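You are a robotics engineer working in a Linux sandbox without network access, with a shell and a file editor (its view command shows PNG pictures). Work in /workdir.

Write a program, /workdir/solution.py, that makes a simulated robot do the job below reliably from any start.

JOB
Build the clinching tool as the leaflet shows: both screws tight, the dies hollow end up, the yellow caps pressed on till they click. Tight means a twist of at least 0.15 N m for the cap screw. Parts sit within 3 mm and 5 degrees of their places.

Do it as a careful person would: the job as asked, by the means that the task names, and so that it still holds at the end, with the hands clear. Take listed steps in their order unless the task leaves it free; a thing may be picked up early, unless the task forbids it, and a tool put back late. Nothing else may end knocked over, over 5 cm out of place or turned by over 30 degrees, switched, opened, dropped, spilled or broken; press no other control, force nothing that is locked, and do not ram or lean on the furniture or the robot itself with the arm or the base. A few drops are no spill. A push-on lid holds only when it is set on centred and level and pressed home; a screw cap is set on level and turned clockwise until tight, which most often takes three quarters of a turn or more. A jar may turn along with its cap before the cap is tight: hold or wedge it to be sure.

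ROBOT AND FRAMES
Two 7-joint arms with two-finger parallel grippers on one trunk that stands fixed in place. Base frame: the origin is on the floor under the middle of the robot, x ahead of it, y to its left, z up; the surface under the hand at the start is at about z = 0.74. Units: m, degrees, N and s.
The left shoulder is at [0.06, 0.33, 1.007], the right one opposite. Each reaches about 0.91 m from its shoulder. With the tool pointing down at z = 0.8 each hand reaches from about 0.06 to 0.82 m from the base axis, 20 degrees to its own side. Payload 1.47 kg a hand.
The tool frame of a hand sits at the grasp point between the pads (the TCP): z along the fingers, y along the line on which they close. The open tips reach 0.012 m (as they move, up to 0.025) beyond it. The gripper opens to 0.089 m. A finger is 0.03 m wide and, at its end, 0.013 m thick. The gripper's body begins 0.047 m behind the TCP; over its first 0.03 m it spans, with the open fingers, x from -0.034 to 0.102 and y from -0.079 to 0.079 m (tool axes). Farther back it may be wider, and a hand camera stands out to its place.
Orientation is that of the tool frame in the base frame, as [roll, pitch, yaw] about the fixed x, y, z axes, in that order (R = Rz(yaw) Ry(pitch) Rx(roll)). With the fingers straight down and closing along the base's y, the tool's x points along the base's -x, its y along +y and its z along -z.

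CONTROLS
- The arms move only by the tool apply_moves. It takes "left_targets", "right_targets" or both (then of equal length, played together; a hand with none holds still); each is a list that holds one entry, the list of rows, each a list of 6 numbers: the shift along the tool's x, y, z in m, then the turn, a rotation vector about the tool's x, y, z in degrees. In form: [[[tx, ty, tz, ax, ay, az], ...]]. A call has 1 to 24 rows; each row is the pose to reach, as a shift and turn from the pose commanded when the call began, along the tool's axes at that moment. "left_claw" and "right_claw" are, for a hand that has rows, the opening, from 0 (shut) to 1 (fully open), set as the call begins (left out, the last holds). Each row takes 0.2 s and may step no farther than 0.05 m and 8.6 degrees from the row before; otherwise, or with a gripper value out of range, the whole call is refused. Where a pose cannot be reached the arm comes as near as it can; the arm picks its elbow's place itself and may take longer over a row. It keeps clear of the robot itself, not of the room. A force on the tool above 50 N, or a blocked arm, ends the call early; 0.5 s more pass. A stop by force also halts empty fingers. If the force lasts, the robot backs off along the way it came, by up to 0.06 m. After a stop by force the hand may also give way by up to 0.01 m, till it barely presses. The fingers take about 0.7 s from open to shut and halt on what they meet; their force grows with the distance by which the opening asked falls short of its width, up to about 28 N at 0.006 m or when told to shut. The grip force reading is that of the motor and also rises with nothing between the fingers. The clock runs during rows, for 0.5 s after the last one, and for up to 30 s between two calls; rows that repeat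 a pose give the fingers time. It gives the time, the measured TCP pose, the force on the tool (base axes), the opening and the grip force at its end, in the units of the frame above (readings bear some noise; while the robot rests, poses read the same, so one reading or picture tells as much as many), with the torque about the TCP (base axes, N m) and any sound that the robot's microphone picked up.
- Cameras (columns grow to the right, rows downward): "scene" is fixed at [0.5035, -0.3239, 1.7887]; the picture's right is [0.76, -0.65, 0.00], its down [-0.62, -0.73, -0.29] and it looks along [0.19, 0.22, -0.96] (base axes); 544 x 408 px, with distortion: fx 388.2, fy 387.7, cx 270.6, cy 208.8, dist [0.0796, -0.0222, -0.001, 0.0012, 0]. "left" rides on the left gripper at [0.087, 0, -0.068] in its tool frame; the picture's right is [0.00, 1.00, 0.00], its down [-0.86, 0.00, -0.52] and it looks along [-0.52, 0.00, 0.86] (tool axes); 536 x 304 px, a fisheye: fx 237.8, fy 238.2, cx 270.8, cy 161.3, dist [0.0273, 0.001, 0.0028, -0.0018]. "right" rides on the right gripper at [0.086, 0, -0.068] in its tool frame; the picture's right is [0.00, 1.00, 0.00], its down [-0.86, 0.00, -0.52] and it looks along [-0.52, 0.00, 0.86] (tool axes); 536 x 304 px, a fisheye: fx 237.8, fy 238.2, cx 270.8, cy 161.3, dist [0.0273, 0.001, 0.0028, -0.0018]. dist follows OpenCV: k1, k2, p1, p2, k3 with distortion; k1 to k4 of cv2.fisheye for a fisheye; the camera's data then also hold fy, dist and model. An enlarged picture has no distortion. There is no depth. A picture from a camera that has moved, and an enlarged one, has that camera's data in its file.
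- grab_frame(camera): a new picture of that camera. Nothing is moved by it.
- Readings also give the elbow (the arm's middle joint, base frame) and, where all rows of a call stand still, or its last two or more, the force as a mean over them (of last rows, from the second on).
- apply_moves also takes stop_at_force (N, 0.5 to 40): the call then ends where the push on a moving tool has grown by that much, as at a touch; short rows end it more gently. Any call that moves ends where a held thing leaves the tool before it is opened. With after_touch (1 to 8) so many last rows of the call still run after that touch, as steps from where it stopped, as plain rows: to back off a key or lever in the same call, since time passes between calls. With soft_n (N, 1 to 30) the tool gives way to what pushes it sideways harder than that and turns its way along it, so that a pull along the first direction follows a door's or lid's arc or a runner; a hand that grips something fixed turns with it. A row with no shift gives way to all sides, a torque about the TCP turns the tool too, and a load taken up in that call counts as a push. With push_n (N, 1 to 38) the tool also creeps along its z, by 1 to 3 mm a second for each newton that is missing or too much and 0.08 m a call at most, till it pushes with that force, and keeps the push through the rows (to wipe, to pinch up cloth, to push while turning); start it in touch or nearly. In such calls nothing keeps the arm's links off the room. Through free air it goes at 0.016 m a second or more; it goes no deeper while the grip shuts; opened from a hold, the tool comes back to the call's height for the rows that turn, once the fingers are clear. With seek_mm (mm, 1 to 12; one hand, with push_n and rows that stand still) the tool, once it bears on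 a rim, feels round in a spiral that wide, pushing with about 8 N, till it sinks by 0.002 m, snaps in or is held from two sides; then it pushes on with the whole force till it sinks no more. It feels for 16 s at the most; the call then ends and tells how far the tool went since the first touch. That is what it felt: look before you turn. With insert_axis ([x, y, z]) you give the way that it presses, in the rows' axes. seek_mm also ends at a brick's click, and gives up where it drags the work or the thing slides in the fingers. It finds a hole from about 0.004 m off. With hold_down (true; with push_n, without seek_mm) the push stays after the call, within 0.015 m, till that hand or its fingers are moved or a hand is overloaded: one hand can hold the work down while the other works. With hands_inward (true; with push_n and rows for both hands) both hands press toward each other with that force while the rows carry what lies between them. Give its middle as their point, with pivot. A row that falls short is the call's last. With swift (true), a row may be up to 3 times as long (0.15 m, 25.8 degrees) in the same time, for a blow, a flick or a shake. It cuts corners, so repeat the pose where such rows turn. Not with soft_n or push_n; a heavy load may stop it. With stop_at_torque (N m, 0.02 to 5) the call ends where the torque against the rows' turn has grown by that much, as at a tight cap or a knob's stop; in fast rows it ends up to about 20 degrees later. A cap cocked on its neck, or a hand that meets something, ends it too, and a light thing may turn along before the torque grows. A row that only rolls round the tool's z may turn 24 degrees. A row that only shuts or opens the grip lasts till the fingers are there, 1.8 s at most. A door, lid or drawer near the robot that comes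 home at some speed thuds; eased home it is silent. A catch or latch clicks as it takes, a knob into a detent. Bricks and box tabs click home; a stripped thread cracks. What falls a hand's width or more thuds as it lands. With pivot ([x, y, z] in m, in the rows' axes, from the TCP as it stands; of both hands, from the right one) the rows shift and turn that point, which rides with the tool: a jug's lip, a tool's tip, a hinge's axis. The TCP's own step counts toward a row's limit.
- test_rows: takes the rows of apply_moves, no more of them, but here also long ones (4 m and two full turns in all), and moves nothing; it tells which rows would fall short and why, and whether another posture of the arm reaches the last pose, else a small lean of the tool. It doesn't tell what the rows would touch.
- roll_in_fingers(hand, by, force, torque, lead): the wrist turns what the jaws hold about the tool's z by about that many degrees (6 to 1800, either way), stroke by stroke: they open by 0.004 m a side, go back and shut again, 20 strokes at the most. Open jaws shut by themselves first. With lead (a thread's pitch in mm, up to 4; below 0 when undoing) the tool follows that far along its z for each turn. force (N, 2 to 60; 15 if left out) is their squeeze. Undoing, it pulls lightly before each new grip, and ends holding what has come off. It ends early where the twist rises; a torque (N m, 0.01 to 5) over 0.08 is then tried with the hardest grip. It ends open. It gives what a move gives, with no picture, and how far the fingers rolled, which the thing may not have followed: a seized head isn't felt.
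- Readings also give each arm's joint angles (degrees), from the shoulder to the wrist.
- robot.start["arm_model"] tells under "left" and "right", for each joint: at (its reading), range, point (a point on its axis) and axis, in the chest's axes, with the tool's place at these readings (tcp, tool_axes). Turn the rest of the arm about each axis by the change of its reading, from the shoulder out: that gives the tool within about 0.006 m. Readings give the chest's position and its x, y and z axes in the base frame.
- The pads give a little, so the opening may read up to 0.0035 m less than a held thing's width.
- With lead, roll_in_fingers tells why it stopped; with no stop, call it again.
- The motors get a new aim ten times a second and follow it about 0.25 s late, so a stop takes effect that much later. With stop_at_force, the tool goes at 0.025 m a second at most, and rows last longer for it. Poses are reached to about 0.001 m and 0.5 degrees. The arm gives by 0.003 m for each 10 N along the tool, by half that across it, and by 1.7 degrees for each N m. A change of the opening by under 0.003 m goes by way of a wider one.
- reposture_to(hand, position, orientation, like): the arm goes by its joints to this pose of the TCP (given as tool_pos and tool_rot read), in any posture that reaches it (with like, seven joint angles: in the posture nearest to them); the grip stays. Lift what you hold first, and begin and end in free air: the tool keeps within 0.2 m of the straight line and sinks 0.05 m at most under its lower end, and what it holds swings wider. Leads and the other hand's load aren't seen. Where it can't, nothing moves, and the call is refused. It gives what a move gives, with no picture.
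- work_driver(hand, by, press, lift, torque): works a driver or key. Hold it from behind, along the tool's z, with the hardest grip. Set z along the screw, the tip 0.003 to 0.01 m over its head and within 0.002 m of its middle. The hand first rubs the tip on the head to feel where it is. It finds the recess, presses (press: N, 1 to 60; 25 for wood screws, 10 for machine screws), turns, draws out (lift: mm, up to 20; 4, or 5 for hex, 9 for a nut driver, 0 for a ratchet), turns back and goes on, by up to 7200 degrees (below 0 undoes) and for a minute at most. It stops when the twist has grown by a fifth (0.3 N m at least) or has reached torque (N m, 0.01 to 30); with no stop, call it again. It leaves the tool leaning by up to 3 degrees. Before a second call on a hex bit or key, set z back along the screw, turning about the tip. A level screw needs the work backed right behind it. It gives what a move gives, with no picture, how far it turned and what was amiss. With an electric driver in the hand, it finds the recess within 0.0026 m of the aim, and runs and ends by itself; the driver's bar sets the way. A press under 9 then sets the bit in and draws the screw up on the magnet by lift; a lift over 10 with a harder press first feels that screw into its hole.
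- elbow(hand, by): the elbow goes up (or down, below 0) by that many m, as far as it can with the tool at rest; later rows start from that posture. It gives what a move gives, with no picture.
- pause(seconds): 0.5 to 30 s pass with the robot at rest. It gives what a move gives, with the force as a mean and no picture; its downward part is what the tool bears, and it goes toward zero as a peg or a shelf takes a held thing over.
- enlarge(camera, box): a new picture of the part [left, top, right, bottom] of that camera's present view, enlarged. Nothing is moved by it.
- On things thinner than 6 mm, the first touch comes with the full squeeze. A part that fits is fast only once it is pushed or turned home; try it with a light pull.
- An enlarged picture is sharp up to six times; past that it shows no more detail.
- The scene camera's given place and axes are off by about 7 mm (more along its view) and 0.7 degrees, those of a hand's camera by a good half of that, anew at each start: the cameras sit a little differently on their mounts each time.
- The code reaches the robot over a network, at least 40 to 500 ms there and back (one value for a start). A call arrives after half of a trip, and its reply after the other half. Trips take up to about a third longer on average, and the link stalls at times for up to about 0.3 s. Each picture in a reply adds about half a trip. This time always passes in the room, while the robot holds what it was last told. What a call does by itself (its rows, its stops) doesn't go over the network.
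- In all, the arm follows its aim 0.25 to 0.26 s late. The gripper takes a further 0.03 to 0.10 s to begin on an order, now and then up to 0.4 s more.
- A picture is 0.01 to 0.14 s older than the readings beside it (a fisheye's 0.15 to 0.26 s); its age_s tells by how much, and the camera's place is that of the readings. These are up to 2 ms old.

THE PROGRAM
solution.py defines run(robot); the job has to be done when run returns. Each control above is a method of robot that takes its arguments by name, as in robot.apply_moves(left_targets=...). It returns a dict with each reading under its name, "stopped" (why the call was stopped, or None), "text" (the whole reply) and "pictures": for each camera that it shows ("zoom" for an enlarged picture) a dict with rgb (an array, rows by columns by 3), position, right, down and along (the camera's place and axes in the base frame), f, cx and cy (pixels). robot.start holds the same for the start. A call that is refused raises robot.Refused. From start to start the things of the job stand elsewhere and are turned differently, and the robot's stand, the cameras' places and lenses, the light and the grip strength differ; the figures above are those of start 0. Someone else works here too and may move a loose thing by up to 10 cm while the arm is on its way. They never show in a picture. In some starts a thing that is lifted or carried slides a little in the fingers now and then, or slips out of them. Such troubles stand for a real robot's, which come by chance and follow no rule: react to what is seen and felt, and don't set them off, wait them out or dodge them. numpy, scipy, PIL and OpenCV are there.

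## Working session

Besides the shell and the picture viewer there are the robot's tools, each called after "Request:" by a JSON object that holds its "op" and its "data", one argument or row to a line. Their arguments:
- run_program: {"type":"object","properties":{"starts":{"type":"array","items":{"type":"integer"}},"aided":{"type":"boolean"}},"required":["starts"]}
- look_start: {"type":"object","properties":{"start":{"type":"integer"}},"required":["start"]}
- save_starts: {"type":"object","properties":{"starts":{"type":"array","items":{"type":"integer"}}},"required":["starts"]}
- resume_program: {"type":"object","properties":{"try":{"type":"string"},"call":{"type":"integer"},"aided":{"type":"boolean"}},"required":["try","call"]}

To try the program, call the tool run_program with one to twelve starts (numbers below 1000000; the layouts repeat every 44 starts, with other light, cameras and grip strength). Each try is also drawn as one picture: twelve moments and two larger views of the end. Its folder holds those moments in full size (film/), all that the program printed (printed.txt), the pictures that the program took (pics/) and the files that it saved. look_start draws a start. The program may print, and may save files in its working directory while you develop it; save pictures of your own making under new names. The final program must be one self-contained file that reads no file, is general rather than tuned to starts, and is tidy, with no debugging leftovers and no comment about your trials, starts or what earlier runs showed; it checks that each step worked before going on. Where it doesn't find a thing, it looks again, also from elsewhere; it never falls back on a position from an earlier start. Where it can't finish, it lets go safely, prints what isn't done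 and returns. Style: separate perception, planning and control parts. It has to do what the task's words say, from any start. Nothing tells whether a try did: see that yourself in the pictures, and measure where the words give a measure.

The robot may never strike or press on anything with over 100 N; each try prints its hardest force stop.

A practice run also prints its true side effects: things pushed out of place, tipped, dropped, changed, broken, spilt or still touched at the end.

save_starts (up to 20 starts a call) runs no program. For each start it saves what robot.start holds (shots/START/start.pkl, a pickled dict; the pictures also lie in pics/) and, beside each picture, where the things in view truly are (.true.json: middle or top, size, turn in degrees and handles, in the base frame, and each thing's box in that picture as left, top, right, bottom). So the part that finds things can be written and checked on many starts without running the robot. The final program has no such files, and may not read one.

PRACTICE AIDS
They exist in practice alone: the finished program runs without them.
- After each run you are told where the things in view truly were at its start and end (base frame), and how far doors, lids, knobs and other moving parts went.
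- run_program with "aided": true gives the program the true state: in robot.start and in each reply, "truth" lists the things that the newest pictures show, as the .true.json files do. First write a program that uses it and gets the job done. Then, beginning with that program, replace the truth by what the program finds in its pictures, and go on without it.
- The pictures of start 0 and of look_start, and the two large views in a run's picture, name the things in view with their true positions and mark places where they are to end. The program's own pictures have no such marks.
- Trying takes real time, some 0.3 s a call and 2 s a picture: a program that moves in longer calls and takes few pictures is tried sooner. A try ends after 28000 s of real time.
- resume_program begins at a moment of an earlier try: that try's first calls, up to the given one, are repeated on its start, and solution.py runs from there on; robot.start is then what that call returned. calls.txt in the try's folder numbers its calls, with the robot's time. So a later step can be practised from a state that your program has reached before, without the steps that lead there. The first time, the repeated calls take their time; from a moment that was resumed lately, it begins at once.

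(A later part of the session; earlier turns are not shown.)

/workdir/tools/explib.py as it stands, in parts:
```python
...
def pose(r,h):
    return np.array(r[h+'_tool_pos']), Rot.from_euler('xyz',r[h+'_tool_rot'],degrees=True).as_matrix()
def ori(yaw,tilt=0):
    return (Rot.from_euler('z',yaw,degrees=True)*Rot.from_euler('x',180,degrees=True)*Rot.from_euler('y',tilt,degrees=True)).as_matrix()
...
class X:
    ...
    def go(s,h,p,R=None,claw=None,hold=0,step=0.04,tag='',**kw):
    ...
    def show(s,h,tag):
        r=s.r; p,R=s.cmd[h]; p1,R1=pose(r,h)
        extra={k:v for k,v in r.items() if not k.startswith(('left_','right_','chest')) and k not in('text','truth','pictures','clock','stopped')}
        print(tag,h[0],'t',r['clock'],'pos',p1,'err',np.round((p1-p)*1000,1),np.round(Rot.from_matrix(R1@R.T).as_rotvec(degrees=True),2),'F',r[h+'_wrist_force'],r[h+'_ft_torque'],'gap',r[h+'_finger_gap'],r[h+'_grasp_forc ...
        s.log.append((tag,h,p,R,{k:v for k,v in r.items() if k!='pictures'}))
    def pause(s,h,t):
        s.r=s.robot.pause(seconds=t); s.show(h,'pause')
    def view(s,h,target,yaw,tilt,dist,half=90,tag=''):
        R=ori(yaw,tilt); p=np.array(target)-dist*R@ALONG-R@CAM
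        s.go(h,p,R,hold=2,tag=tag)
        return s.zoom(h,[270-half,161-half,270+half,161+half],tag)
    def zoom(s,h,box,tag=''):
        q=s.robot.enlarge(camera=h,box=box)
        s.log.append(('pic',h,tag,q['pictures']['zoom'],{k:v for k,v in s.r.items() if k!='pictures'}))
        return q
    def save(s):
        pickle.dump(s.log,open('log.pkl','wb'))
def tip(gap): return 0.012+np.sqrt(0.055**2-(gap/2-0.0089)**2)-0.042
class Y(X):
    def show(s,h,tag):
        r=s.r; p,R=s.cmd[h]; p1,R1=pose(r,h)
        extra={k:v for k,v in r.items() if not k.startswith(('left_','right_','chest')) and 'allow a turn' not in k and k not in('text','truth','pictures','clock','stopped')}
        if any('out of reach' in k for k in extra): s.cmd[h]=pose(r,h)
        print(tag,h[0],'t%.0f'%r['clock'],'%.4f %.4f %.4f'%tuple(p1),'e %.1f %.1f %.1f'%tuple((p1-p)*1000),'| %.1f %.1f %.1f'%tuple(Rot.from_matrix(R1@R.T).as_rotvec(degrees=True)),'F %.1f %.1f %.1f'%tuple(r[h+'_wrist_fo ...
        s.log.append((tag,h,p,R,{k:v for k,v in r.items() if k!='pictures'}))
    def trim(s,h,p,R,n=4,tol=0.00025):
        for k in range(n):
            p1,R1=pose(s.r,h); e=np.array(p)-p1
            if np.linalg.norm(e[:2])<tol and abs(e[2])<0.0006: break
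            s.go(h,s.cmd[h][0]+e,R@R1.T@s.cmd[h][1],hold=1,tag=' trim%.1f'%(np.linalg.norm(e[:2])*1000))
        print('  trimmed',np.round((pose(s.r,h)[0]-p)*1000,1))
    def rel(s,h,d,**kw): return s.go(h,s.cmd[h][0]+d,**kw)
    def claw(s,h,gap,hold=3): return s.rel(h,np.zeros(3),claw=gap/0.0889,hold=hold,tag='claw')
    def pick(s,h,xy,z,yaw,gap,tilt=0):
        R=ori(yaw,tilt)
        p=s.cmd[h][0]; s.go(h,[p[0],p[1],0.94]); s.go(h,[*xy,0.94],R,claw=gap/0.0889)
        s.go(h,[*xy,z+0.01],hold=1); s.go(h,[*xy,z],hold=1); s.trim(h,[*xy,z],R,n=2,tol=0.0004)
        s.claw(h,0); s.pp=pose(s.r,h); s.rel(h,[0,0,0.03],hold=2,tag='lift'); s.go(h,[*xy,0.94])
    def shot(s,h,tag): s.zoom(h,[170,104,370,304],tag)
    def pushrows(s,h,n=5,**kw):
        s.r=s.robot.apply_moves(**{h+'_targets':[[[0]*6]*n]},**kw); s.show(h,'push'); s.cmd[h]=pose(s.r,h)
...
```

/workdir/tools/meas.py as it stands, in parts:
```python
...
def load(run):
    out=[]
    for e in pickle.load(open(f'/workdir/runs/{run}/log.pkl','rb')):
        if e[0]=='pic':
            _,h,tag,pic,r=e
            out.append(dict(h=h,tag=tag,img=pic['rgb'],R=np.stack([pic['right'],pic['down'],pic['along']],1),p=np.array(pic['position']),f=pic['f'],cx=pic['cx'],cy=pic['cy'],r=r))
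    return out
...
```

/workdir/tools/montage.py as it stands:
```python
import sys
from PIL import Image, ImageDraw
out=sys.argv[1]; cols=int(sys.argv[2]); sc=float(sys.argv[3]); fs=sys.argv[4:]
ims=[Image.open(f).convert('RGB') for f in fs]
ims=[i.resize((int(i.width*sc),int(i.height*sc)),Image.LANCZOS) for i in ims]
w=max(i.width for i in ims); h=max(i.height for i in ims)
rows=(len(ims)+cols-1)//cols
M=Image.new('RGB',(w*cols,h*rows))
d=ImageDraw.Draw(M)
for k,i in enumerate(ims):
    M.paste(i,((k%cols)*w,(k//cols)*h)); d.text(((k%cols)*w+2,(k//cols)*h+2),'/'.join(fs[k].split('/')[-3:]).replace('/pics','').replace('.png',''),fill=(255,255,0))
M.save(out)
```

```bash
cd /workdir; D=$(ls -d runs/*|tail -1); cat $D/printed.txt | cut -c1-420; python3 tools/montage.py tmp/a.png 4 0.8 $D/pics/*zoom.png
```

```text
[-2.1, -16.4, -0.8, 128.4, -0.1, 68.0, -2.5] 3.7
[-44.5, -23.1, -3.3, 126.0, -1.2, 77.0, -7.1] 7.2
go  7 l t10 0.4211 0.4495 0.7747 e 1.1 -0.5 -0.3 | 0.0 0.0 0.1 F 0.5 0.3 0.1 T -0.01 0.01 -0.03 g 17.6 0  
go  16 l t13 0.4199 0.4495 0.7652 e -0.1 -0.5 5.2 | 0.0 0.0 0.1 F 0.2 0.3 0.0 T 0.01 -0.02 -0.02 g 17.6 0 stopped in row 12 (left hand): the force on the tool changed by as much as was asked; the commanded pose now lies on the row's line, as far along as the tool got {'stopped in row 12 (left hand)': "the force on the tool changed by as much as was asked; the commanded pose now lies on the row's line, as far along as
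go  1 l t14 0.4207 0.4517 0.8005 e 0.7 1.7 0.5 | 0.1 -0.1 0.0 F 0.4 -0.7 0.1 T 0.02 -0.01 -0.03 g 17.6 0  
go  4 l t16 0.4189 0.4527 0.9398 e -1.1 2.7 -0.2 | 0.1 -0.2 0.0 F 0.1 0.0 0.1 T 0.00 0.01 -0.03 g 17.6 0  
go  8 l t18 0.7310 0.3696 0.9389 e 1.3 -0.5 -1.1 | 0.2 0.1 -0.2 F -0.2 1.0 -0.2 T -0.03 -0.02 -0.03 g 59.9 0  
go  4 l t20 0.7303 0.3679 0.7804 e 0.6 -2.2 -1.5 | 0.1 0.2 -0.3 F 0.1 0.9 -0.1 T 0.04 0.03 0.00 g 59.9 0  
go  1 l t22 0.7298 0.3685 0.7707 e 0.1 -1.6 -1.2 | 0.1 0.2 -0.2 F 0.6 -0.3 0.1 T 0.00 -0.02 -0.02 g 59.9 0  
go  trim1.6 1 l t23 0.7299 0.3705 0.7718 e 0.3 -1.2 -1.2 | -0.0 -0.1 -0.4 F 0.0 -0.2 0.6 T -0.01 0.01 0.05 g 59.9 0  
go  trim0.4 1 l t24 0.7294 0.3700 0.7718 e 0.0 -1.3 -1.3 | 0.1 0.1 -0.1 F -0.2 0.0 -0.2 T 0.01 0.00 -0.02 g 59.9 0  
  trimmed [-0.3 -0.1 -0.1]
go claw 1 l t26 0.7294 0.3699 0.7720 e 0.0 -1.4 -1.1 | 0.1 -0.1 -0.2 F 1.0 0.5 0.3 T 0.03 -0.19 0.00 g 40.0 28  
go lift 1 l t28 0.7300 0.3704 0.8033 e 0.6 -0.9 0.2 | 0.1 -0.1 -0.2 F -1.1 0.2 -4.8 T 0.00 0.02 -0.01 g 40.0 28  
go  4 l t30 0.7303 0.3685 0.9383 e 0.6 -1.6 -1.7 | 0.0 0.1 -0.2 F -0.1 0.5 -5.3 T 0.03 0.05 -0.02 g 40.0 28  
off [3.60477355e-04 4.83621125e-05 3.19999643e-02]
go  16 l t34 0.4688 0.0014 0.9399 e -1.0 1.2 -0.1 | 0.1 0.2 0.1 F -0.5 -0.1 -4.8 T 0.03 -0.05 0.02 g 40.0 29  
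go  4 l t35 0.4704 0.0020 0.8177 e 0.6 1.4 0.7 | 0.1 0.1 0.2 F -0.5 -0.6 -5.2 T 0.00 0.00 0.04 g 40.0 28  
go  1 l t37 0.4702 0.0025 0.8066 e 0.4 1.9 0.6 | 0.1 0.1 0.2 F 0.9 0.0 -4.7 T -0.05 -0.01 -0.01 g 40.0 28  
go  trim2.0 1 l t38 0.4690 0.0006 0.8061 e -0.4 2.0 0.7 | 0.1 -0.2 -0.1 F 0.1 -0.2 -4.8 T 0.03 -0.02 0.02 g 40.0 28  
go  trim0.8 1 l t39 0.4703 -0.0001 0.8056 e 0.1 1.3 0.3 | 0.3 0.0 0.1 F 0.4 0.4 -3.9 T 0.02 0.00 -0.01 g 40.0 28  
go  trim0.8 1 l t40 0.4699 0.0001 0.8060 e 0.2 0.9 0.3 | -0.2 0.0 -0.2 F -0.8 0.1 -5.2 T -0.02 -0.08 0.00 g 40.0 28  
go  trim0.5 1 l t42 0.4697 0.0009 0.8066 e 0.1 1.2 0.9 | -0.2 -0.2 0.0 F -0.2 -0.2 -5.1 T -0.03 -0.04 -0.04 g 40.0 28  
  trimmed [-0.1  0.3  0.6]
go  13 l t46 0.4698 0.0006 0.7972 e 0.2 0.9 3.5 | -0.0 0.2 0.0 F 0.4 0.0 -4.7 T -0.01 -0.04 -0.09 g 40.0 28 stopped in row 13 (left hand): the force on the tool changed by as much as was asked; the commanded pose now lies on the row's line, as far along as the tool got {'stopped in row 13 (left hand)': "the force on the tool changed by as much as was asked; the commanded pose now lies on the row's line, as far along 
want [4.69800000e-01 5.60477355e-04 7.96999964e-01]
pause l t47 0.4698 0.0004 0.7971 e 0.0 -0.2 -0.1 | 0.0 -0.1 -0.0 F -0.1 -1.1 -4.0 T 0.01 -0.05 0.00 g 40.0 28  
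go claw 1 l t49 0.4694 0.0004 0.7960 e -0.4 -0.2 -1.2 | 0.0 -0.1 -0.0 F -0.2 -0.1 -0.2 T 0.01 -0.02 -0.03 g 54.6 0  
go  2 l t51 0.4683 0.0009 0.8770 e -1.5 0.3 -0.2 | 0.0 -0.1 -0.0 F 0.6 0.7 0.2 T 0.03 0.03 0.00 g 54.6 0  
go  2 l t53 0.4689 -0.0008 0.9394 e -0.9 -1.4 -0.6 | 0.0 0.0 0.0 F -0.5 -0.3 -0.1 T 0.00 0.00 -0.07 g 54.6 0  
go  12 l t56 0.3694 0.2463 0.9384 e -2.2 -1.1 -1.6 | -0.3 -0.4 0.1 F -0.3 -0.2 -0.6 T 0.04 -0.03 0.04 g 30.0 0  
go  4 l t58 0.3705 0.2486 0.7988 e -1.1 1.2 -1.6 | -0.2 -0.3 -0.1 F -0.1 -0.4 0.0 T 0.02 0.01 -0.04 g 30.0 0  
go  1 l t59 0.3721 0.2484 0.7888 e 0.5 1.0 -1.6 | -0.2 -0.3 -0.1 F -0.5 -0.8 -0.4 T 0.02 0.00 -0.02 g 30.0 0  
go  trim1.1 1 l t60 0.3709 0.2470 0.7902 e -0.2 0.6 -1.9 | -0.2 -0.2 -0.2 F 0.0 -0.5 0.6 T -0.01 0.01 0.01 g 30.0 0  
go  trim0.8 1 l t61 0.3712 0.2479 0.7910 e -0.6 1.1 -1.3 | -0.3 -0.1 -0.3 F 0.1 0.3 0.5 T 0.03 0.00 0.02 g 30.0 0  
  trimmed [-0.4  0.5  0.6]
go claw 1 l t63 0.3712 0.2478 0.7910 e -0.6 1.0 -1.3 | 0.2 -0.3 -0.3 F -0.5 0.8 -0.5 T 0.04 0.03 0.01 g 13.3 28  
go lift 1 l t64 0.3711 0.2469 0.8218 e -0.7 0.1 -0.5 | 0.2 -0.3 -0.3 F -0.4 -0.5 0.2 T 0.06 0.03 -0.03 g 13.3 28  
go  3 l t66 0.3695 0.2488 0.9383 e -2.1 1.4 -1.7 | 0.2 -0.2 -0.3 F -0.5 -0.3 0.1 T 0.00 0.01 0.01 g 13.3 28  
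off [0.00031169 0.00075534 0.05099659]
go  9 l t68 0.4696 0.0404 0.9377 e -0.1 -0.1 -2.3 | 0.2 -0.2 -0.2 F 0.1 -0.5 -0.1 T 0.02 0.04 0.02 g 11.5 29  
go  3 l t70 0.4666 0.0413 0.8472 e -3.1 0.8 -1.8 | 0.2 -0.2 -0.1 F 0.8 0.1 -0.5 T 0.00 0.02 -0.04 g 11.5 28  
go  1 l t71 0.4667 0.0413 0.8362 e -3.0 0.8 -0.8 | 0.2 -0.2 -0.1 F 0.3 0.3 0.3 T 0.02 0.02 0.02 g 11.5 27  
go  trim3.1 1 l t72 0.4709 0.0399 0.8363 e -1.8 0.2 -1.5 | -0.1 -0.4 -0.2 F 0.2 0.0 0.3 T 0.02 0.00 0.00 g 11.5 28  
go  trim1.3 1 l t73 0.4700 0.0404 0.8366 e -1.5 0.1 -1.9 | 0.3 -0.1 -0.3 F -0.1 0.3 0.1 T -0.02 0.00 0.00 g 11.5 28  
go  trim0.3 1 l t74 0.4704 0.0411 0.8372 e -0.8 0.7 -1.7 | -0.1 -0.1 -0.4 F -0.2 -0.8 -0.6 T 0.03 0.00 0.03 g 11.5 28  
go  trim0.9 1 l t76 0.4696 0.0400 0.8373 e -0.9 0.2 -1.4 | 0.1 -0.4 -0.0 F -0.6 0.3 -0.2 T -0.01 -0.02 0.00 g 11.5 28  
  trimmed [-0.1 -0.5  0.3]
go  23 l t81 0.4697 0.0407 0.8166 e -0.8 0.9 4.9 | 0.0 -0.4 -0.0 F 0.1 1.2 0.5 T -0.02 0.02 -0.01 g 11.5 28 stopped in row 20 (left hand): the force on the tool changed by as much as was asked; the commanded pose now lies on the row's line, as far along as the tool got {'stopped in row 20 (left hand)': "the force on the tool changed by as much as was asked; the commanded pose now lies on the row's line, as far along 
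mouth at [0.4696934  0.04049289 0.83399659] bottom 0.8159965911961253
pause l t82 0.4697 0.0407 0.8166 e 0.0 0.0 0.0 | 0.1 0.0 0.1 F 1.0 1.8 0.3 T 0.02 0.01 -0.03 g 11.5 28  
roll l t142 0.4699 0.0403 0.8130 e 0.2 -0.4 -3.6 | 0.7 -0.9 -160.7 F 0.6 0.8 -0.2 T 0.00 -0.02 0.02 g 18.8 0  {'fingers rolled': 1060.0, 'strokes': 7}
[-11.0, 26.9, 48.4, 120.0, -28.3, 44.2, -175.4]
roll l t213 0.4705 0.0406 0.8114 e 0.6 0.3 -1.6 | 0.3 0.1 -0.6 F -0.1 -0.8 0.7 T -0.02 0.01 0.03 g 18.8 0  {'fingers rolled': 900.0, 'strokes': 8}
[-11.6, 27.9, 49.1, 119.5, -29.7, 44.9, -175.1]
roll l t277 0.4692 0.0424 0.8132 e -1.3 1.8 1.8 | 0.1 -0.3 -26.6 F 0.1 0.6 -0.2 T -0.04 -0.02 -0.01 g 20.4 0  {'fingers rolled': 361.0, 'strokes': 9}
[-32.0, 95.4, 100.7, 114.8, -90.7, 101.5, -175.3]
go claw 1 l t279 0.4692 0.0424 0.8132 e 0.0 0.0 0.0 | 0.0 0.0 0.0 F -0.1 -0.2 -0.1 T 0.02 0.01 0.04 g 30.5 0  
go  2 l t281 0.4690 0.0424 0.8918 e -0.2 0.0 -1.4 | 0.1 0.0 -0.0 F -0.2 -1.3 -0.8 T -0.02 0.00 0.00 g 30.5 0  
go  2 l t283 0.4703 0.0422 0.9384 e 1.1 -0.2 -1.6 | 0.0 0.0 0.0 F 0.8 0.1 0.1 T 0.01 0.02 -0.02 g 30.5 0  
go  13 l t284 0.4685 0.0449 0.9390 e 122.5 -306.1 -1.0 | -0.6 0.3 101.5 F -0.9 -0.4 -0.4 T 0.02 -0.01 0.03 g 30.5 0  {'left hand out of reach, approached as far as the arm can': 'row 1 (row 1: joint 7 at its end (1 is at the shoulder); short by 0.022 m and 7.0 degrees)'}
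go  9 l t285 0.4351 0.1294 0.9010 e 89.1 -221.6 100.6 | 0.2 0.0 -0.0 F -0.6 -0.3 -0.1 T -0.01 0.00 -0.01 g 30.5 0  {'left hand out of reach, approached as far as the arm can': 'row 3 (row 3: joint 7 at its end (1 is at the shoulder); short by 0.021 m and 0.0 degrees)'}
go  7 l t286 0.4309 0.1373 0.8972 e 84.9 -213.7 106.8 | 0.1 0.1 -0.0 F -0.3 0.2 0.9 T -0.03 0.01 0.00 g 30.5 0  {'left hand out of reach, approached as far as the arm can': 'row 1 (row 1: joint 7 at its end (1 is at the shoulder); short by 0.029 m and 0.0 degrees)'}
go  trim229.9 13 l t287 0.4310 0.1375 0.8973 e 85.0 -213.5 106.9 | -0.3 0.1 101.9 F 1.0 0.6 0.0 T -0.03 0.03 -0.01 g 30.5 0  {'left hand out of reach, approached as far as the arm can': 'row 1 (row 1: joint 7 at its end (1 is at the shoulder); short by 0.019 m and 8.0 degrees)'}
go  trim229.8 13 l t288 0.4310 0.1375 0.8972 e 85.0 -213.5 106.8 | -0.3 0.2 101.9 F -0.4 0.0 0.8 T 0.00 -0.01 -0.02 g 30.5 0  {'left hand out of reach, approached as far as the arm can': 'row 1 (row 1: joint 7 at its end (1 is at the shoulder); short by 0.019 m and 8.0 degrees)'}
  trimmed [  85.  -213.5  106.8]
go claw 1 l t290 0.4310 0.1375 0.8972 e 0.0 0.0 0.0 | 0.0 -0.1 0.0 F -0.6 0.2 -0.5 T -0.01 0.02 0.01 g 0.0 20  
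go lift 1 l t291 0.4322 0.1370 0.9271 e 1.2 -0.5 -0.1 | 0.0 -0.1 0.0 F -0.2 0.0 -0.3 T -0.02 0.04 0.02 g 0.0 20  
go  6 l t293 0.3933 0.2350 0.9343 e 47.3 -116.0 -5.7 | 0.2 0.1 0.2 F 0.2 -0.2 -0.4 T -0.02 0.01 -0.01 g 0.0 21  {'left hand out of reach, approached as far as the arm can': 'row 3 (row 3: joint 2, 7 at its end (1 is at the shoulder); short by 0.01 m and 0.0 degrees)'}
off [ 0.22725901 -0.0394209   0.15594365]
go  22 l t294 0.3920 0.2341 0.9341 e -0.1 60.3 -5.9 | 0.3 -0.1 172.0 F 0.0 -0.2 -0.5 T 0.02 -0.03 0.03 g 0.0 20  {'left hand out of reach, approached as far as the arm can': 'row 1 (row 1: joint 2, 7 at its end (1 is at the shoulder); short by 0.002 m and 7.0 degrees)'}
go  2 l t295 0.3912 0.1732 0.9548 e -0.9 -0.6 0.9 | 0.0 -0.1 0.1 F 0.1 -0.8 -0.2 T 0.04 -0.01 0.04 g 0.0 20  
go  1 l t296 0.3913 0.1730 0.9425 e -0.8 -0.8 0.6 | -0.1 -0.0 0.1 F -0.9 -0.7 0.0 T 0.01 -0.02 0.02 g 0.0 21  
go  trim1.1 22 l t298 0.3911 0.1726 0.9429 e -1.7 -1.9 1.5 | 0.3 0.2 164.4 F 0.6 0.4 0.4 T -0.03 0.03 -0.03 g 0.0 21  {'left hand out of reach, approached as far as the arm can': 'row 2 (row 2: joint 2, 7 at its end (1 is at the shoulder); short by 0.001 m and 8.0 degrees)'}
go  trim1.5 21 l t298 0.3900 0.1727 0.9427 e -2.1 -1.1 0.8 | 0.3 -0.1 163.8 F 0.5 -0.3 0.4 T 0.02 0.01 -0.02 g 0.0 20  {'left hand out of reach, approached as far as the arm can': 'row 1 (row 1: joint 2, 7 at its end (1 is at the shoulder); short by 0.001 m and 8.0 degrees)'}
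go  trim2.3 21 l t299 0.3896 0.1718 0.9441 e -2.5 -2.0 2.2 | 0.3 -0.1 163.2 F -0.5 0.1 -0.1 T 0.02 0.00 -0.02 g 0.0 21  {'left hand out of reach, approached as far as the arm can': 'row 1 (row 1: joint 2, 7 at its end (1 is at the shoulder); short by 0.001 m and 7.0 degrees)'}
go  trim3.2 21 l t300 0.3882 0.1716 0.9439 e -3.9 -2.2 2.0 | 0.3 -0.1 163.3 F 0.4 -0.7 -0.9 T 0.01 0.04 -0.02 g 0.0 20  {'left hand out of reach, approached as far as the arm can': 'row 1 (row 1: joint 2, 7 at its end (1 is at the shoulder); short by 0.001 m and 7.0 degrees)'}
  trimmed [-3.9 -2.2  2. ]
go  23 l t303 0.3872 0.1716 0.9373 e -1.0 0.0 20.4 | 0.4 0.1 0.0 F -0.1 0.0 0.9 T -0.01 0.00 0.02 g 0.0 20  {'left hand out of reach, approached as far as the arm can': 'row 8 (row 8: joint 2, 7 at its end (1 is at the shoulder); short by 0.003 m and 0.0 degrees)'}
mouth at [0.39207284 0.17375362 0.93894365] bottom 0.9209436536965618
pause l t304 0.3873 0.1716 0.9374 e 0.1 0.0 0.1 | 0.0 0.0 0.0 F 1.0 0.8 0.1 T 0.01 -0.03 -0.01 g 0.0 21  
roll l t307 0.3873 0.1716 0.9374 e 0.1 0.0 0.1 | 0.0 0.0 0.0 F -0.1 -0.3 -0.3 T -0.01 -0.02 -0.02 g 0.0 20 the jaws are shut, and hold nothing {'fingers rolled': 0.0, 'strokes': 0}
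[-30.7, 118.2, 138.2, 130.7, -82.5, 144.2, -175.5]
roll l t310 0.3873 0.1716 0.9374 e 0.0 0.0 0.0 | 0.0 0.0 0.0 F -0.3 0.2 0.5 T 0.03 -0.03 0.02 g 0.0 20 the jaws are shut, and hold nothing {'fingers rolled': 0.0, 'strokes': 0}
[-30.7, 118.2, 138.2, 130.7, -82.5, 144.2, -175.5]
roll l t312 0.3873 0.1716 0.9374 e 0.0 0.0 0.0 | 0.0 0.0 0.0 F 0.6 0.2 0.5 T 0.01 0.00 0.01 g 0.0 20 the jaws are shut, and hold nothing {'fingers rolled': 0.0, 'strokes': 0}
[-30.7, 118.2, 138.2, 130.7, -82.5, 144.2, -175.5]
go claw 1 l t314 0.3873 0.1716 0.9374 e 0.0 0.0 0.0 | 0.0 0.0 0.0 F -0.6 0.9 -0.1 T 0.00 0.02 -0.03 g 30.0 0  
go  3 l t316 0.3878 0.1713 1.0188 e 0.5 -0.3 1.4 | 0.0 0.0 0.0 F 0.6 0.1 1.0 T -0.01 0.02 0.04 g 30.0 0  
real 257.3240101337433
```

View /workdir/tmp/a.png

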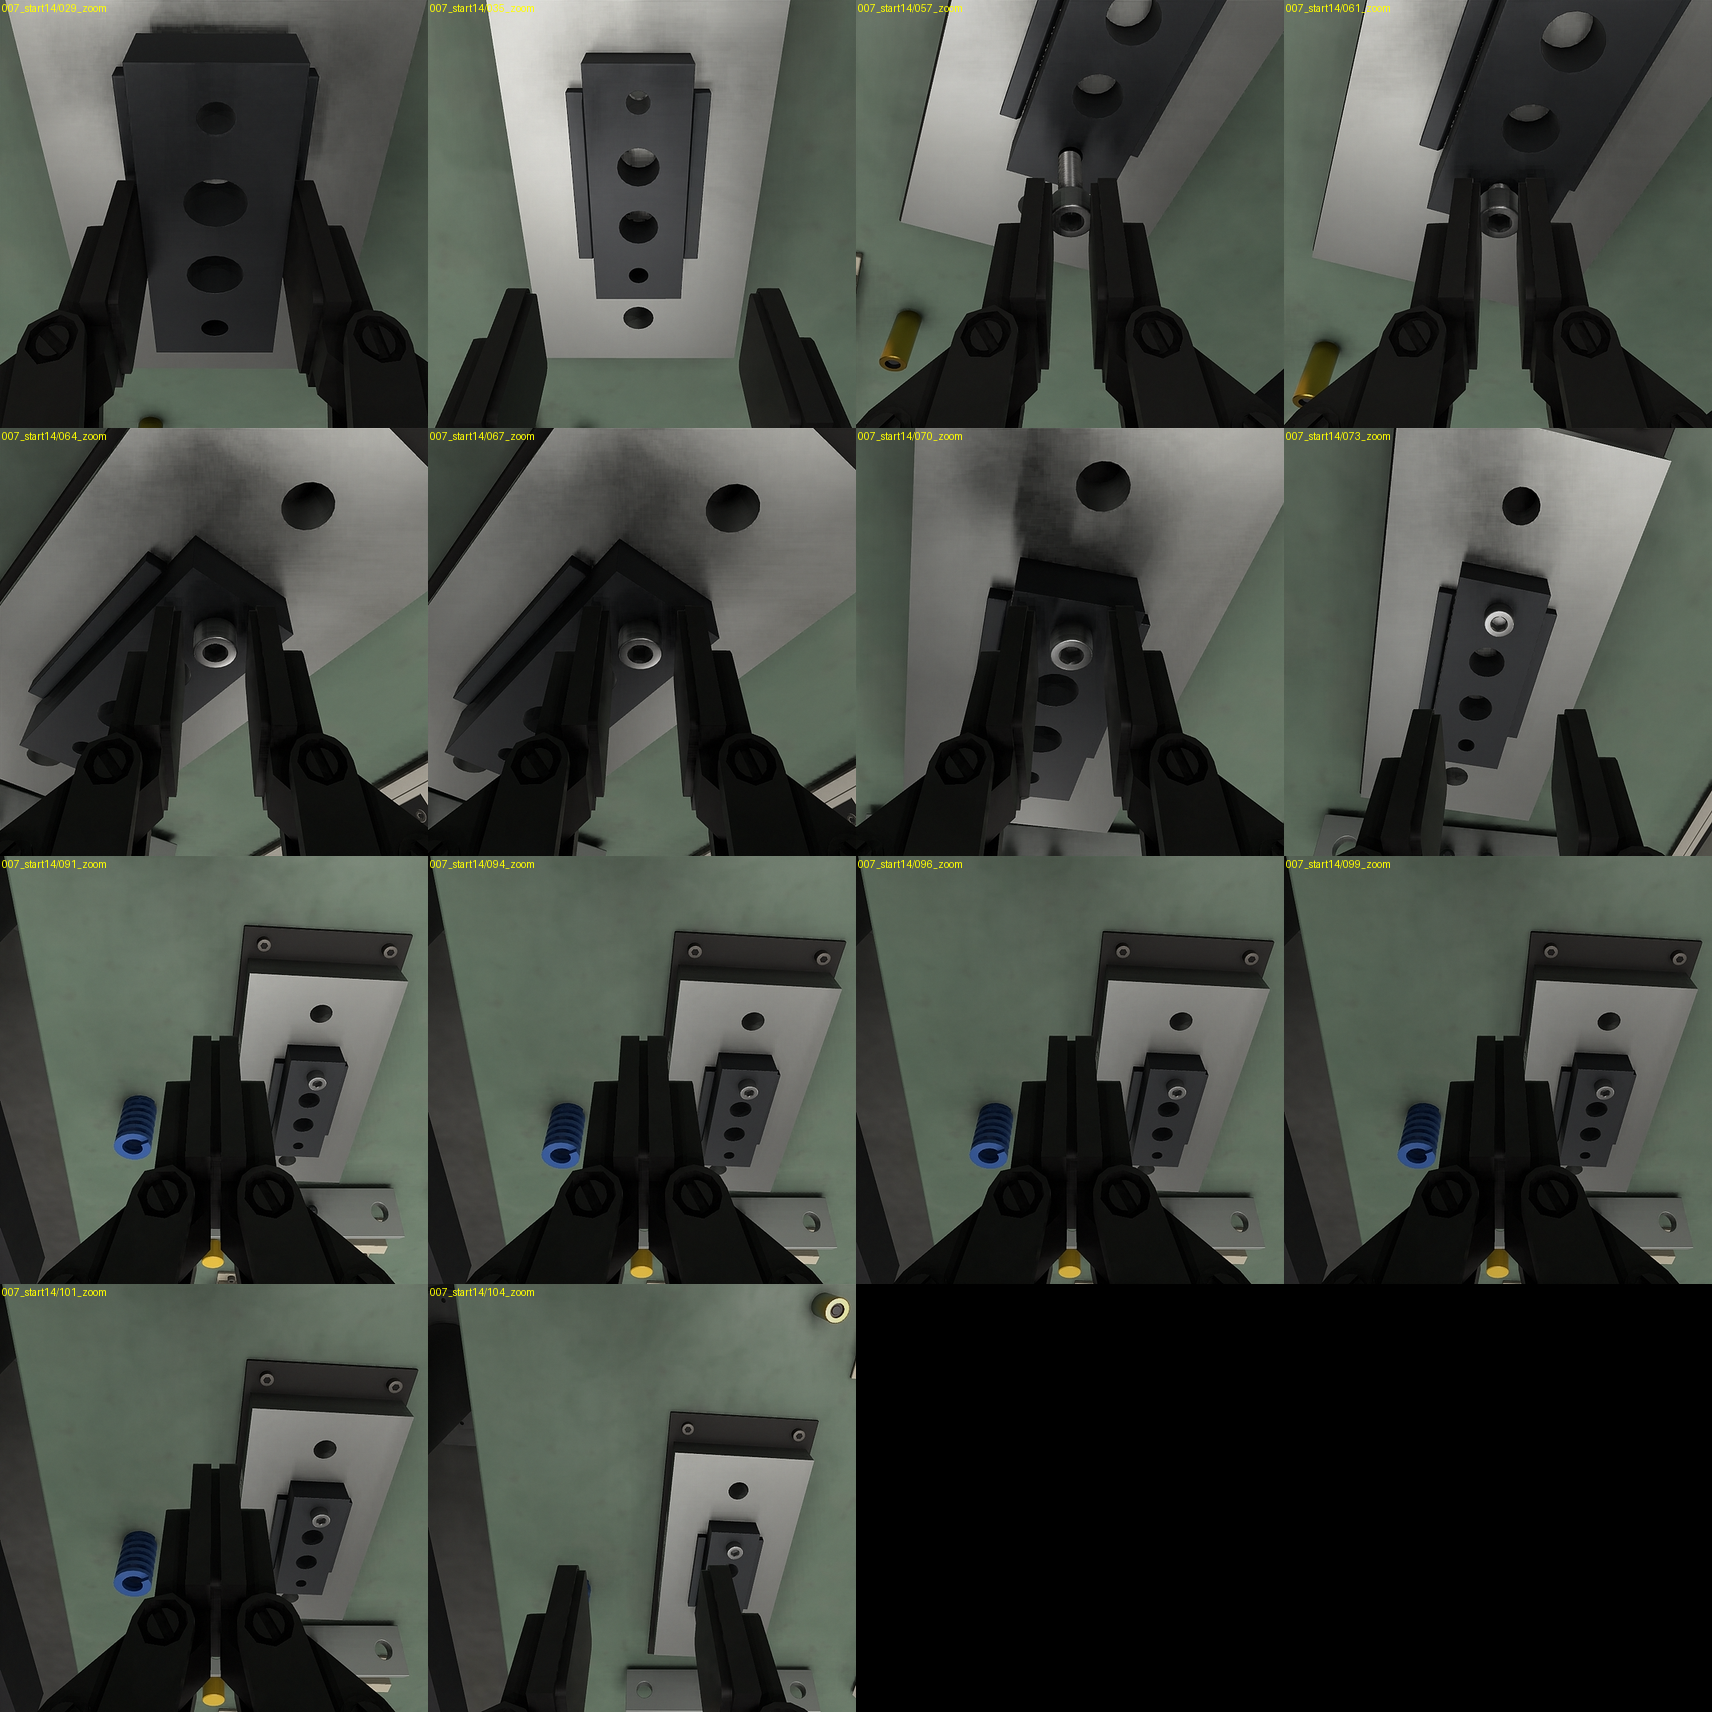

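```bash
cd /workdir; grep -n -B4 -A3 "roll_in" runs/007_start14/calls.txt | head -14; python3 - <<'EOF'
import pickle
for e in pickle.load(open('runs/007_start14/log.pkl','rb')):
    if e[0]=='roll': print([l for l in e[4]['text'].split('\n') if not l.startswith(('left_','right_','chest'))])
EOF
```

```text
44-44 75.9 s enlarge
45-45 80.8 s apply_moves
46-46 82.2 s pause
47-47 82.5 s enlarge
48:48 141.6 s roll_in_fingers
49-49 141.9 s enlarge
50:50 212.9 s roll_in_fingers
51-51 213.2 s enlarge
52:52 277.1 s roll_in_fingers
53-53 277.4 s enlarge
54-54 279.3 s apply_moves
55-55 281.0 s apply_moves
--
73-73 300.6 s enlarge
['clock: 141.6', 'fingers rolled: 1060.0', 'strokes: 7']
['clock: 212.9', 'fingers rolled: 900.0', 'strokes: 8']
['clock: 277.1', 'fingers rolled: 361.0', 'strokes: 9']
['clock: 307.0', 'fingers rolled: 0.0', 'strokes: 0', 'stopped: the jaws are shut, and hold nothing']
['clock: 309.6', 'fingers rolled: 0.0', 'strokes: 0', 'stopped: the jaws are shut, and hold nothing']
['clock: 312.3', 'fingers rolled: 0.0', 'strokes: 0', 'stopped: the jaws are shut, and hold nothing']
```

```bash
cd /workdir; python3 - <<'EOF'
s=open('tools/explib.py').read()
s=s.replace("""r['stopped'] or '',extra or '')
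        s.log.append((tag,h,p,R,{k:v for k,v in r.items() if k!='pictures'}))
    def trim""","""(r['stopped'] or '')[:150].replace('the force on the tool changed by as much as was asked; the commanded pose now lies on the row','F')[:90],{k:str(v)[:150] for k,v in extra.items() if not k.startswith('stopped')} or '') if (not s.quiet or r['stopped'] or extra) else None
        s.log.append((tag,h,p,R,{k:v for k,v in r.items() if k!='pictures'}))
    quiet=False
    def trim""")
s=s.replace("""        for k in range(n):
            p1,R1=pose(s.r,h); e=np.array(p)-p1""","""        q=s.quiet; s.quiet=True; es=[]
        for k in range(n):
            p1,R1=pose(s.r,h); e=np.array(p)-p1; es.append(round(float(np.linalg.norm(e[:2]))*1000,1))""")
s=s.replace("print('  trimmed',","s.quiet=q; print('  trimmed',es,")
s=s.replace("""        R=ori(yaw,tilt)
        p=s.cmd""","""        R=ori(yaw,tilt); s.quiet=True
        p=s.cmd""")
s=s.replace("s.rel(h,[0,0,0.03],hold=2,tag='lift'); s.go(h,[*xy,0.94])","s.quiet=False; s.rel(h,[0,0,0.03],hold=2,tag='lift'); s.quiet=True; s.go(h,[*xy,0.94]); s.quiet=False")
s+='''
    def spin(s,h,deg,dz=0,rate=24,hold=0,**kw):
        n=int(np.ceil(abs(deg)/rate)); rows=[[0,0,dz*k/n,0,0,deg*k/n] for k in range(1,n+1)]; rows+=[rows[-1]]*hold
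        s.r=s.robot.apply_moves(**{h+'_targets':[rows]},**kw)
        p,R=s.cmd[h]; s.cmd[h]=(p+R[:,2]*dz,R@Rot.from_euler('z',deg,degrees=True).as_matrix())
        s.show(h,'spin j7=%.0f'%s.r[h+'_joint angles'][6])
        if s.r['stopped']: s.cmd[h]=(s.cmd[h][0],pose(s.r,h)[1])
    def over(s,h,p,R,up=0.003):
        s.quiet=True; s.go(h,[*p[:2],max(0.94,p[2]+0.03)],R); s.go(h,p+[0,0,up+0.01],hold=1); s.go(h,p+[0,0,up],hold=2); s.trim(h,p+[0,0,up],R); s.quiet=False
'''
open('tools/explib.py','w').write(s)
EOF
cp tools/explib.py solution.py; cat >> solution.py <<'EOF'
def run(robot):
    x=Y(robot) if 'left_tool_pos' in robot.start else None
    h='left'; B=np.array([0.4698,0.0002]); top=0.765
    print(x.r[h+'_joint angles'])
    def drive():
        for k in range(10):
            x.quiet=True
            x.claw(h,0.02,hold=0)
            x.spin(h,x.r[h+'_joint angles'][6]-125)
            x.claw(h,0,hold=0)
            x.quiet=False
            x.spin(h,250,dz=0.00125*250/360,hold=2,stop_at_torque=0.15)
            if x.r['stopped']:
                x.pause(h,0.5)
                for j in range(3): x.spin(h,4,rate=2,hold=3)
                break
        x.shot(h,'driven')
        x.quiet=True; x.claw(h,0.025); x.rel(h,[0,0,0.03]); x.spin(h,x.r[h+'_joint angles'][6]); x.quiet=False
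    x.rel(h,[0,0,-0.0007]); drive()
    # die
    S=[0.5102,0.2252]; z=0.74+0.02+tip(0.016)
    x.pick(h,S,z,0,0.035); off=(np.r_[S,0.74]-x.pp[0])@x.pp[1]
    R=ori(-90); p=np.r_[B+[0,0.014],top+0.018]-R@[off[0],0,off[2]]
    x.over(h,p,R); x.shot(h,'die'); x.rel(h,[0,0,-0.025],step=0.0012,stop_at_force=4); print('mouth',p[2],'bottom',p[2]-0.018)
    x.pushrows(h,8,push_n=15); x.rel(h,[0,0,0.006],hold=3,tag='pull'); x.rel(h,[0,0,-0.006],hold=3,tag='back')
    x.claw(h,0.03); x.rel(h,[0,0,0.05])
    # pillar
    S=[0.6147,0.4886]; z=0.74+0.07+tip(0.016)
    x.pick(h,S,z,10,0.035); off=(np.r_[S,0.74]-x.pp[0])@x.pp[1]
    R=ori(-50); p=np.r_[B+[0,0.084],top]-R@[off[0],0,off[2]]
    x.over(h,p,R); x.zoom(h,[170,30,370,230],'pillar'); x.rel(h,[0,0,-0.026],step=0.0012,stop_at_force=4); print('mouth',p[2],'bottom',p[2]-0.02)
    x.pushrows(h,8,push_n=15); x.pushrows(h,8,push_n=25); x.rel(h,[0,0,0.009],hold=3,tag='pull'); x.rel(h,[0,0,-0.006],hold=3,tag='back')
    x.claw(h,0.035); x.rel(h,[0,0,0.07]); x.go(h,[0.4,0.3,1.0],ori(0))
    h='right'; x.go(h,[0.35,-0.2,1.0],ori(0))
    S=[0.3313,-0.0496]; z=0.74+0.02+tip(0.031)
    x.pick(h,S,z,45,0.05); off=(np.r_[S,0.74]-x.pp[0])@x.pp[1]
    R=ori(45); p=np.r_[B+[0,0.084],top+0.084]-R@[off[0],0,off[2]]
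    x.over(h,p,R); x.shot(h,'spring'); x.rel(h,[0,0,-0.088],step=0.004,stop_at_force=4); print('mouth',p[2],'bottom',p[2]-0.079)
    x.pushrows(h,8,push_n=15); x.rel(h,[0,0,0.009],hold=3,tag='pull'); x.rel(h,[0,0,-0.006],hold=3,tag='back')
    x.claw(h,0.05); x.rel(h,[0,0,0.1]); x.shot(h,'x')
    S=[0.4115,-0.2858]; z=0.74+0.006+tip(0.026)
    x.pick(h,S,z,0,0.045); off=(np.r_[S,0.74]-x.pp[0])@x.pp[1]
    R=ori(45); p=np.r_[B+[0,0.084],top+0.084]-R@[off[0],0,off[2]]
    x.over(h,p,R); x.shot(h,'cap'); x.rel(h,[0,0,-0.022],step=0.0012,stop_at_force=4); print('mouth',p[2])
    for f in (10,18,26): x.pushrows(h,8,push_n=f)
    x.rel(h,[0,0,0.012],hold=3,tag='pull'); x.rel(h,[0,0,-0.006],hold=3,tag='back')
    x.claw(h,0.045); x.rel(h,[0,0,0.1]); x.shot(h,'x')
    x.save()
EOF
```

```text
(no output)
```

Request:
{"op": "resume_program", "data": {
  "try": "runs/007_start14",
  "call": 46,
  "aided": true
}}

```text
start 14: the program ran to its end; ended at 309 s after 132 calls; force stops 0; side effects: none; picture: runs/008_start14/film.png
truly, at the start (base frame, m): die block middle [0.73, 0.37, 0.749], turned -148.0 degrees; clinch die middle [0.284, 0.328, 0.755], turned 116.0 degrees; guide pillar middle [0.615, 0.488, 0.792], turned -86.0 degrees; die spring middle [0.477, -0.276, 0.762], turned 143.0 degrees; clinch die middle [0.511, 0.225, 0.755], turned 163.0 degrees; guide pillar middle [0.655, 0.28, 0.792], turned -4.0 degrees; die spring middle [0.332, -0.05, 0.762], turned 32.0 degrees; punch plate middle [0.493, -0.179, 0.76], turned 3.0 degrees; cap screw middle [0.372, 0.247, 0.756], turned -7.0 degrees; stop cap middle [0.412, -0.286, 0.75], turned -140.0 degrees; cap screw middle [0.346, 0.351, 0.756], turned -178.0 degrees; stop cap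 middle [0.323, -0.309, 0.75], turned -98.0 degrees; t-handle hex key middle [0.44, -0.382, 0.811], turned -90.0 degrees; leaflet middle [0.74, 0.024, 0.873], turned -87.0 degrees
truly, at the end (base frame, m): die block middle [0.47, 0.0, 0.774], turned 90.0 degrees; clinch die middle [0.284, 0.328, 0.755], turned 116.0 degrees; guide pillar middle [0.47, 0.084, 0.797], turned -147.0 degrees; die spring middle [0.477, -0.276, 0.762], turned 143.0 degrees; clinch die middle [0.47, 0.014, 0.78], turned 76.0 degrees; guide pillar middle [0.655, 0.28, 0.792], turned -4.0 degrees; die spring middle [0.47, 0.084, 0.792], turned 32.0 degrees; punch plate middle [0.493, -0.179, 0.76], turned 3.0 degrees; cap screw middle [0.47, 0.04, 0.775], turned -117.0 degrees; stop cap middle [0.47, 0.084, 0.844], turned -91.0 degrees; cap screw middle [0.346, 0.351, 0.756], turned -178.0 degrees; stop cap middle [0.323, -0.309, 0.75], turned -98.0 degrees; leaflet middle [0.74, 0.024, 0.873], turned -87.0 degrees
 0.8921 e -1.8 3.3 -10.3 | -0.1 0.2 -0.1 F -0.1 0.5 -0.3 T 0.00 0.01 -0.02 g 35.0 0  
go  7 l t221 0.4009 0.3023 0.9892 e 0.9 2.3 -10.8 | -0.1 0.4 0.0 F 0.1 0.3 -0.4 T 0.03 0.02 0.02 g 35.0 0  
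go  11 r t225 0.3495 -0.2001 1.0000 e -0.5 -0.1 0.0 | 0.1 -0.1 -0.1 F 0.3 0.3 -1.3 T -0.01 -0.02 0.01 g 88.8 0  
  trimmed [0.9, 1.1] [ 0.2 -0.7 -0.2]
go lift 1 r t237 0.3317 -0.0495 0.8140 e 0.4 1.3 0.4 | 0.2 0.1 -0.0 F -0.2 -0.2 -0.4 T 0.00 0.00 0.03 g 30.5 28  
  trimmed [1.5, 0.5, 0.3, 0.3] [ 0.1 -0.  -0.4]
go  22 r t255 0.4701 0.0844 0.8145 e 0.9 0.9 6.4 | -0.1 0.1 -0.0 F 0.1 -0.4 0.2 T -0.01 -0.04 -0.05 g 30.5 28 stopped in row 22 (right hand): F's line, as far along as  
mouth 0.8933010744049819 bottom 0.8143010744049819
push r t258 0.4703 0.0844 0.8144 e 0.2 0.0 -0.1 | 0.3 -0.1 0.1 F -3.7 -5.4 15.3 T -0.07 0.15 0.03 g 30.5 28  
go pull 1 r t259 0.4697 0.0836 0.8145 e -0.6 -0.8 -8.9 | -0.1 0.1 0.0 F -0.4 0.1 1.5 T -0.01 0.01 0.00 g 30.5 28  
go back 1 r t261 0.4703 0.0841 0.8144 e 0.0 -0.3 -3.0 | -0.0 -0.0 -0.0 F -2.0 -3.0 9.2 T -0.05 0.10 0.07 g 30.5 28  
go claw 1 r t263 0.4702 0.0840 0.8144 e -0.1 -0.4 -3.0 | -0.0 -0.0 -0.0 F -0.4 0.8 1.0 T 0.00 0.00 0.02 g 49.9 0  
go  3 r t265 0.4693 0.0824 0.9095 e -1.0 -2.0 -7.9 | 0.1 -0.0 -0.1 F -0.3 0.4 -0.2 T 0.00 0.01 -0.02 g 49.9 0  
  trimmed [1.6, 0.5] [ 0.1 -0.4 -0.2]
go lift 1 r t277 0.4109 -0.2865 0.8029 e -2.3 -0.8 -6.2 | -0.2 0.0 -0.3 F 0.7 -0.3 0.5 T 0.05 0.01 0.01 g 25.6 28  
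  trimmed [1.6, 1.2, 0.5, 0.8] [-0.8  0.1  0.1]
go  19 r t294 0.4701 0.0845 0.8628 e -0.5 0.3 -7.5 | -0.4 -0.0 0.0 F -1.1 -0.9 -1.2 T -0.07 0.04 0.00 g 25.6 28 stopped in row 19 (right hand): F's line, as far along as  {'heard': 'snap'}
mouth 0.8795992555678807
push r t297 0.4705 0.0854 0.8629 e 0.4 0.9 0.1 | 0.3 -0.3 -0.0 F -1.7 -2.6 9.0 T -0.12 0.08 0.05 g 25.6 28  
push r t299 0.4715 0.0867 0.8630 e 1.0 1.3 0.1 | 0.1 -0.4 -0.0 F -1.3 -3.5 17.6 T -0.15 0.03 0.02 g 25.6 28  
push r t302 0.4723 0.0879 0.8628 e 0.8 1.2 -0.2 | 0.3 -0.3 -0.0 F -2.6 -5.3 25.9 T -0.13 0.08 0.00 g 25.6 28  
go pull 1 r t303 0.4717 0.0864 0.8625 e -0.6 -1.5 -12.3 | 0.1 0.2 0.0 F 1.2 1.9 6.3 T 0.15 -0.20 0.02 g 25.6 28  
go back 1 r t305 0.4717 0.0867 0.8625 e -0.6 -1.2 -6.3 | -0.1 0.2 0.0 F -0.9 -3.0 15.4 T -0.03 -0.03 0.01 g 25.6 28  
go claw 1 r t307 0.4716 0.0868 0.8626 e -0.7 -1.1 -6.2 | -0.1 0.1 0.0 F -0.4 -0.4 -1.2 T 0.04 0.02 0.01 g 44.4 0  
go  3 r t308 0.4710 0.0852 0.9513 e -1.3 -2.7 -17.5 | -0.4 0.8 0.0 F 0.3 0.7 -1.3 T 0.02 0.05 0.00 g 44.4 0
```

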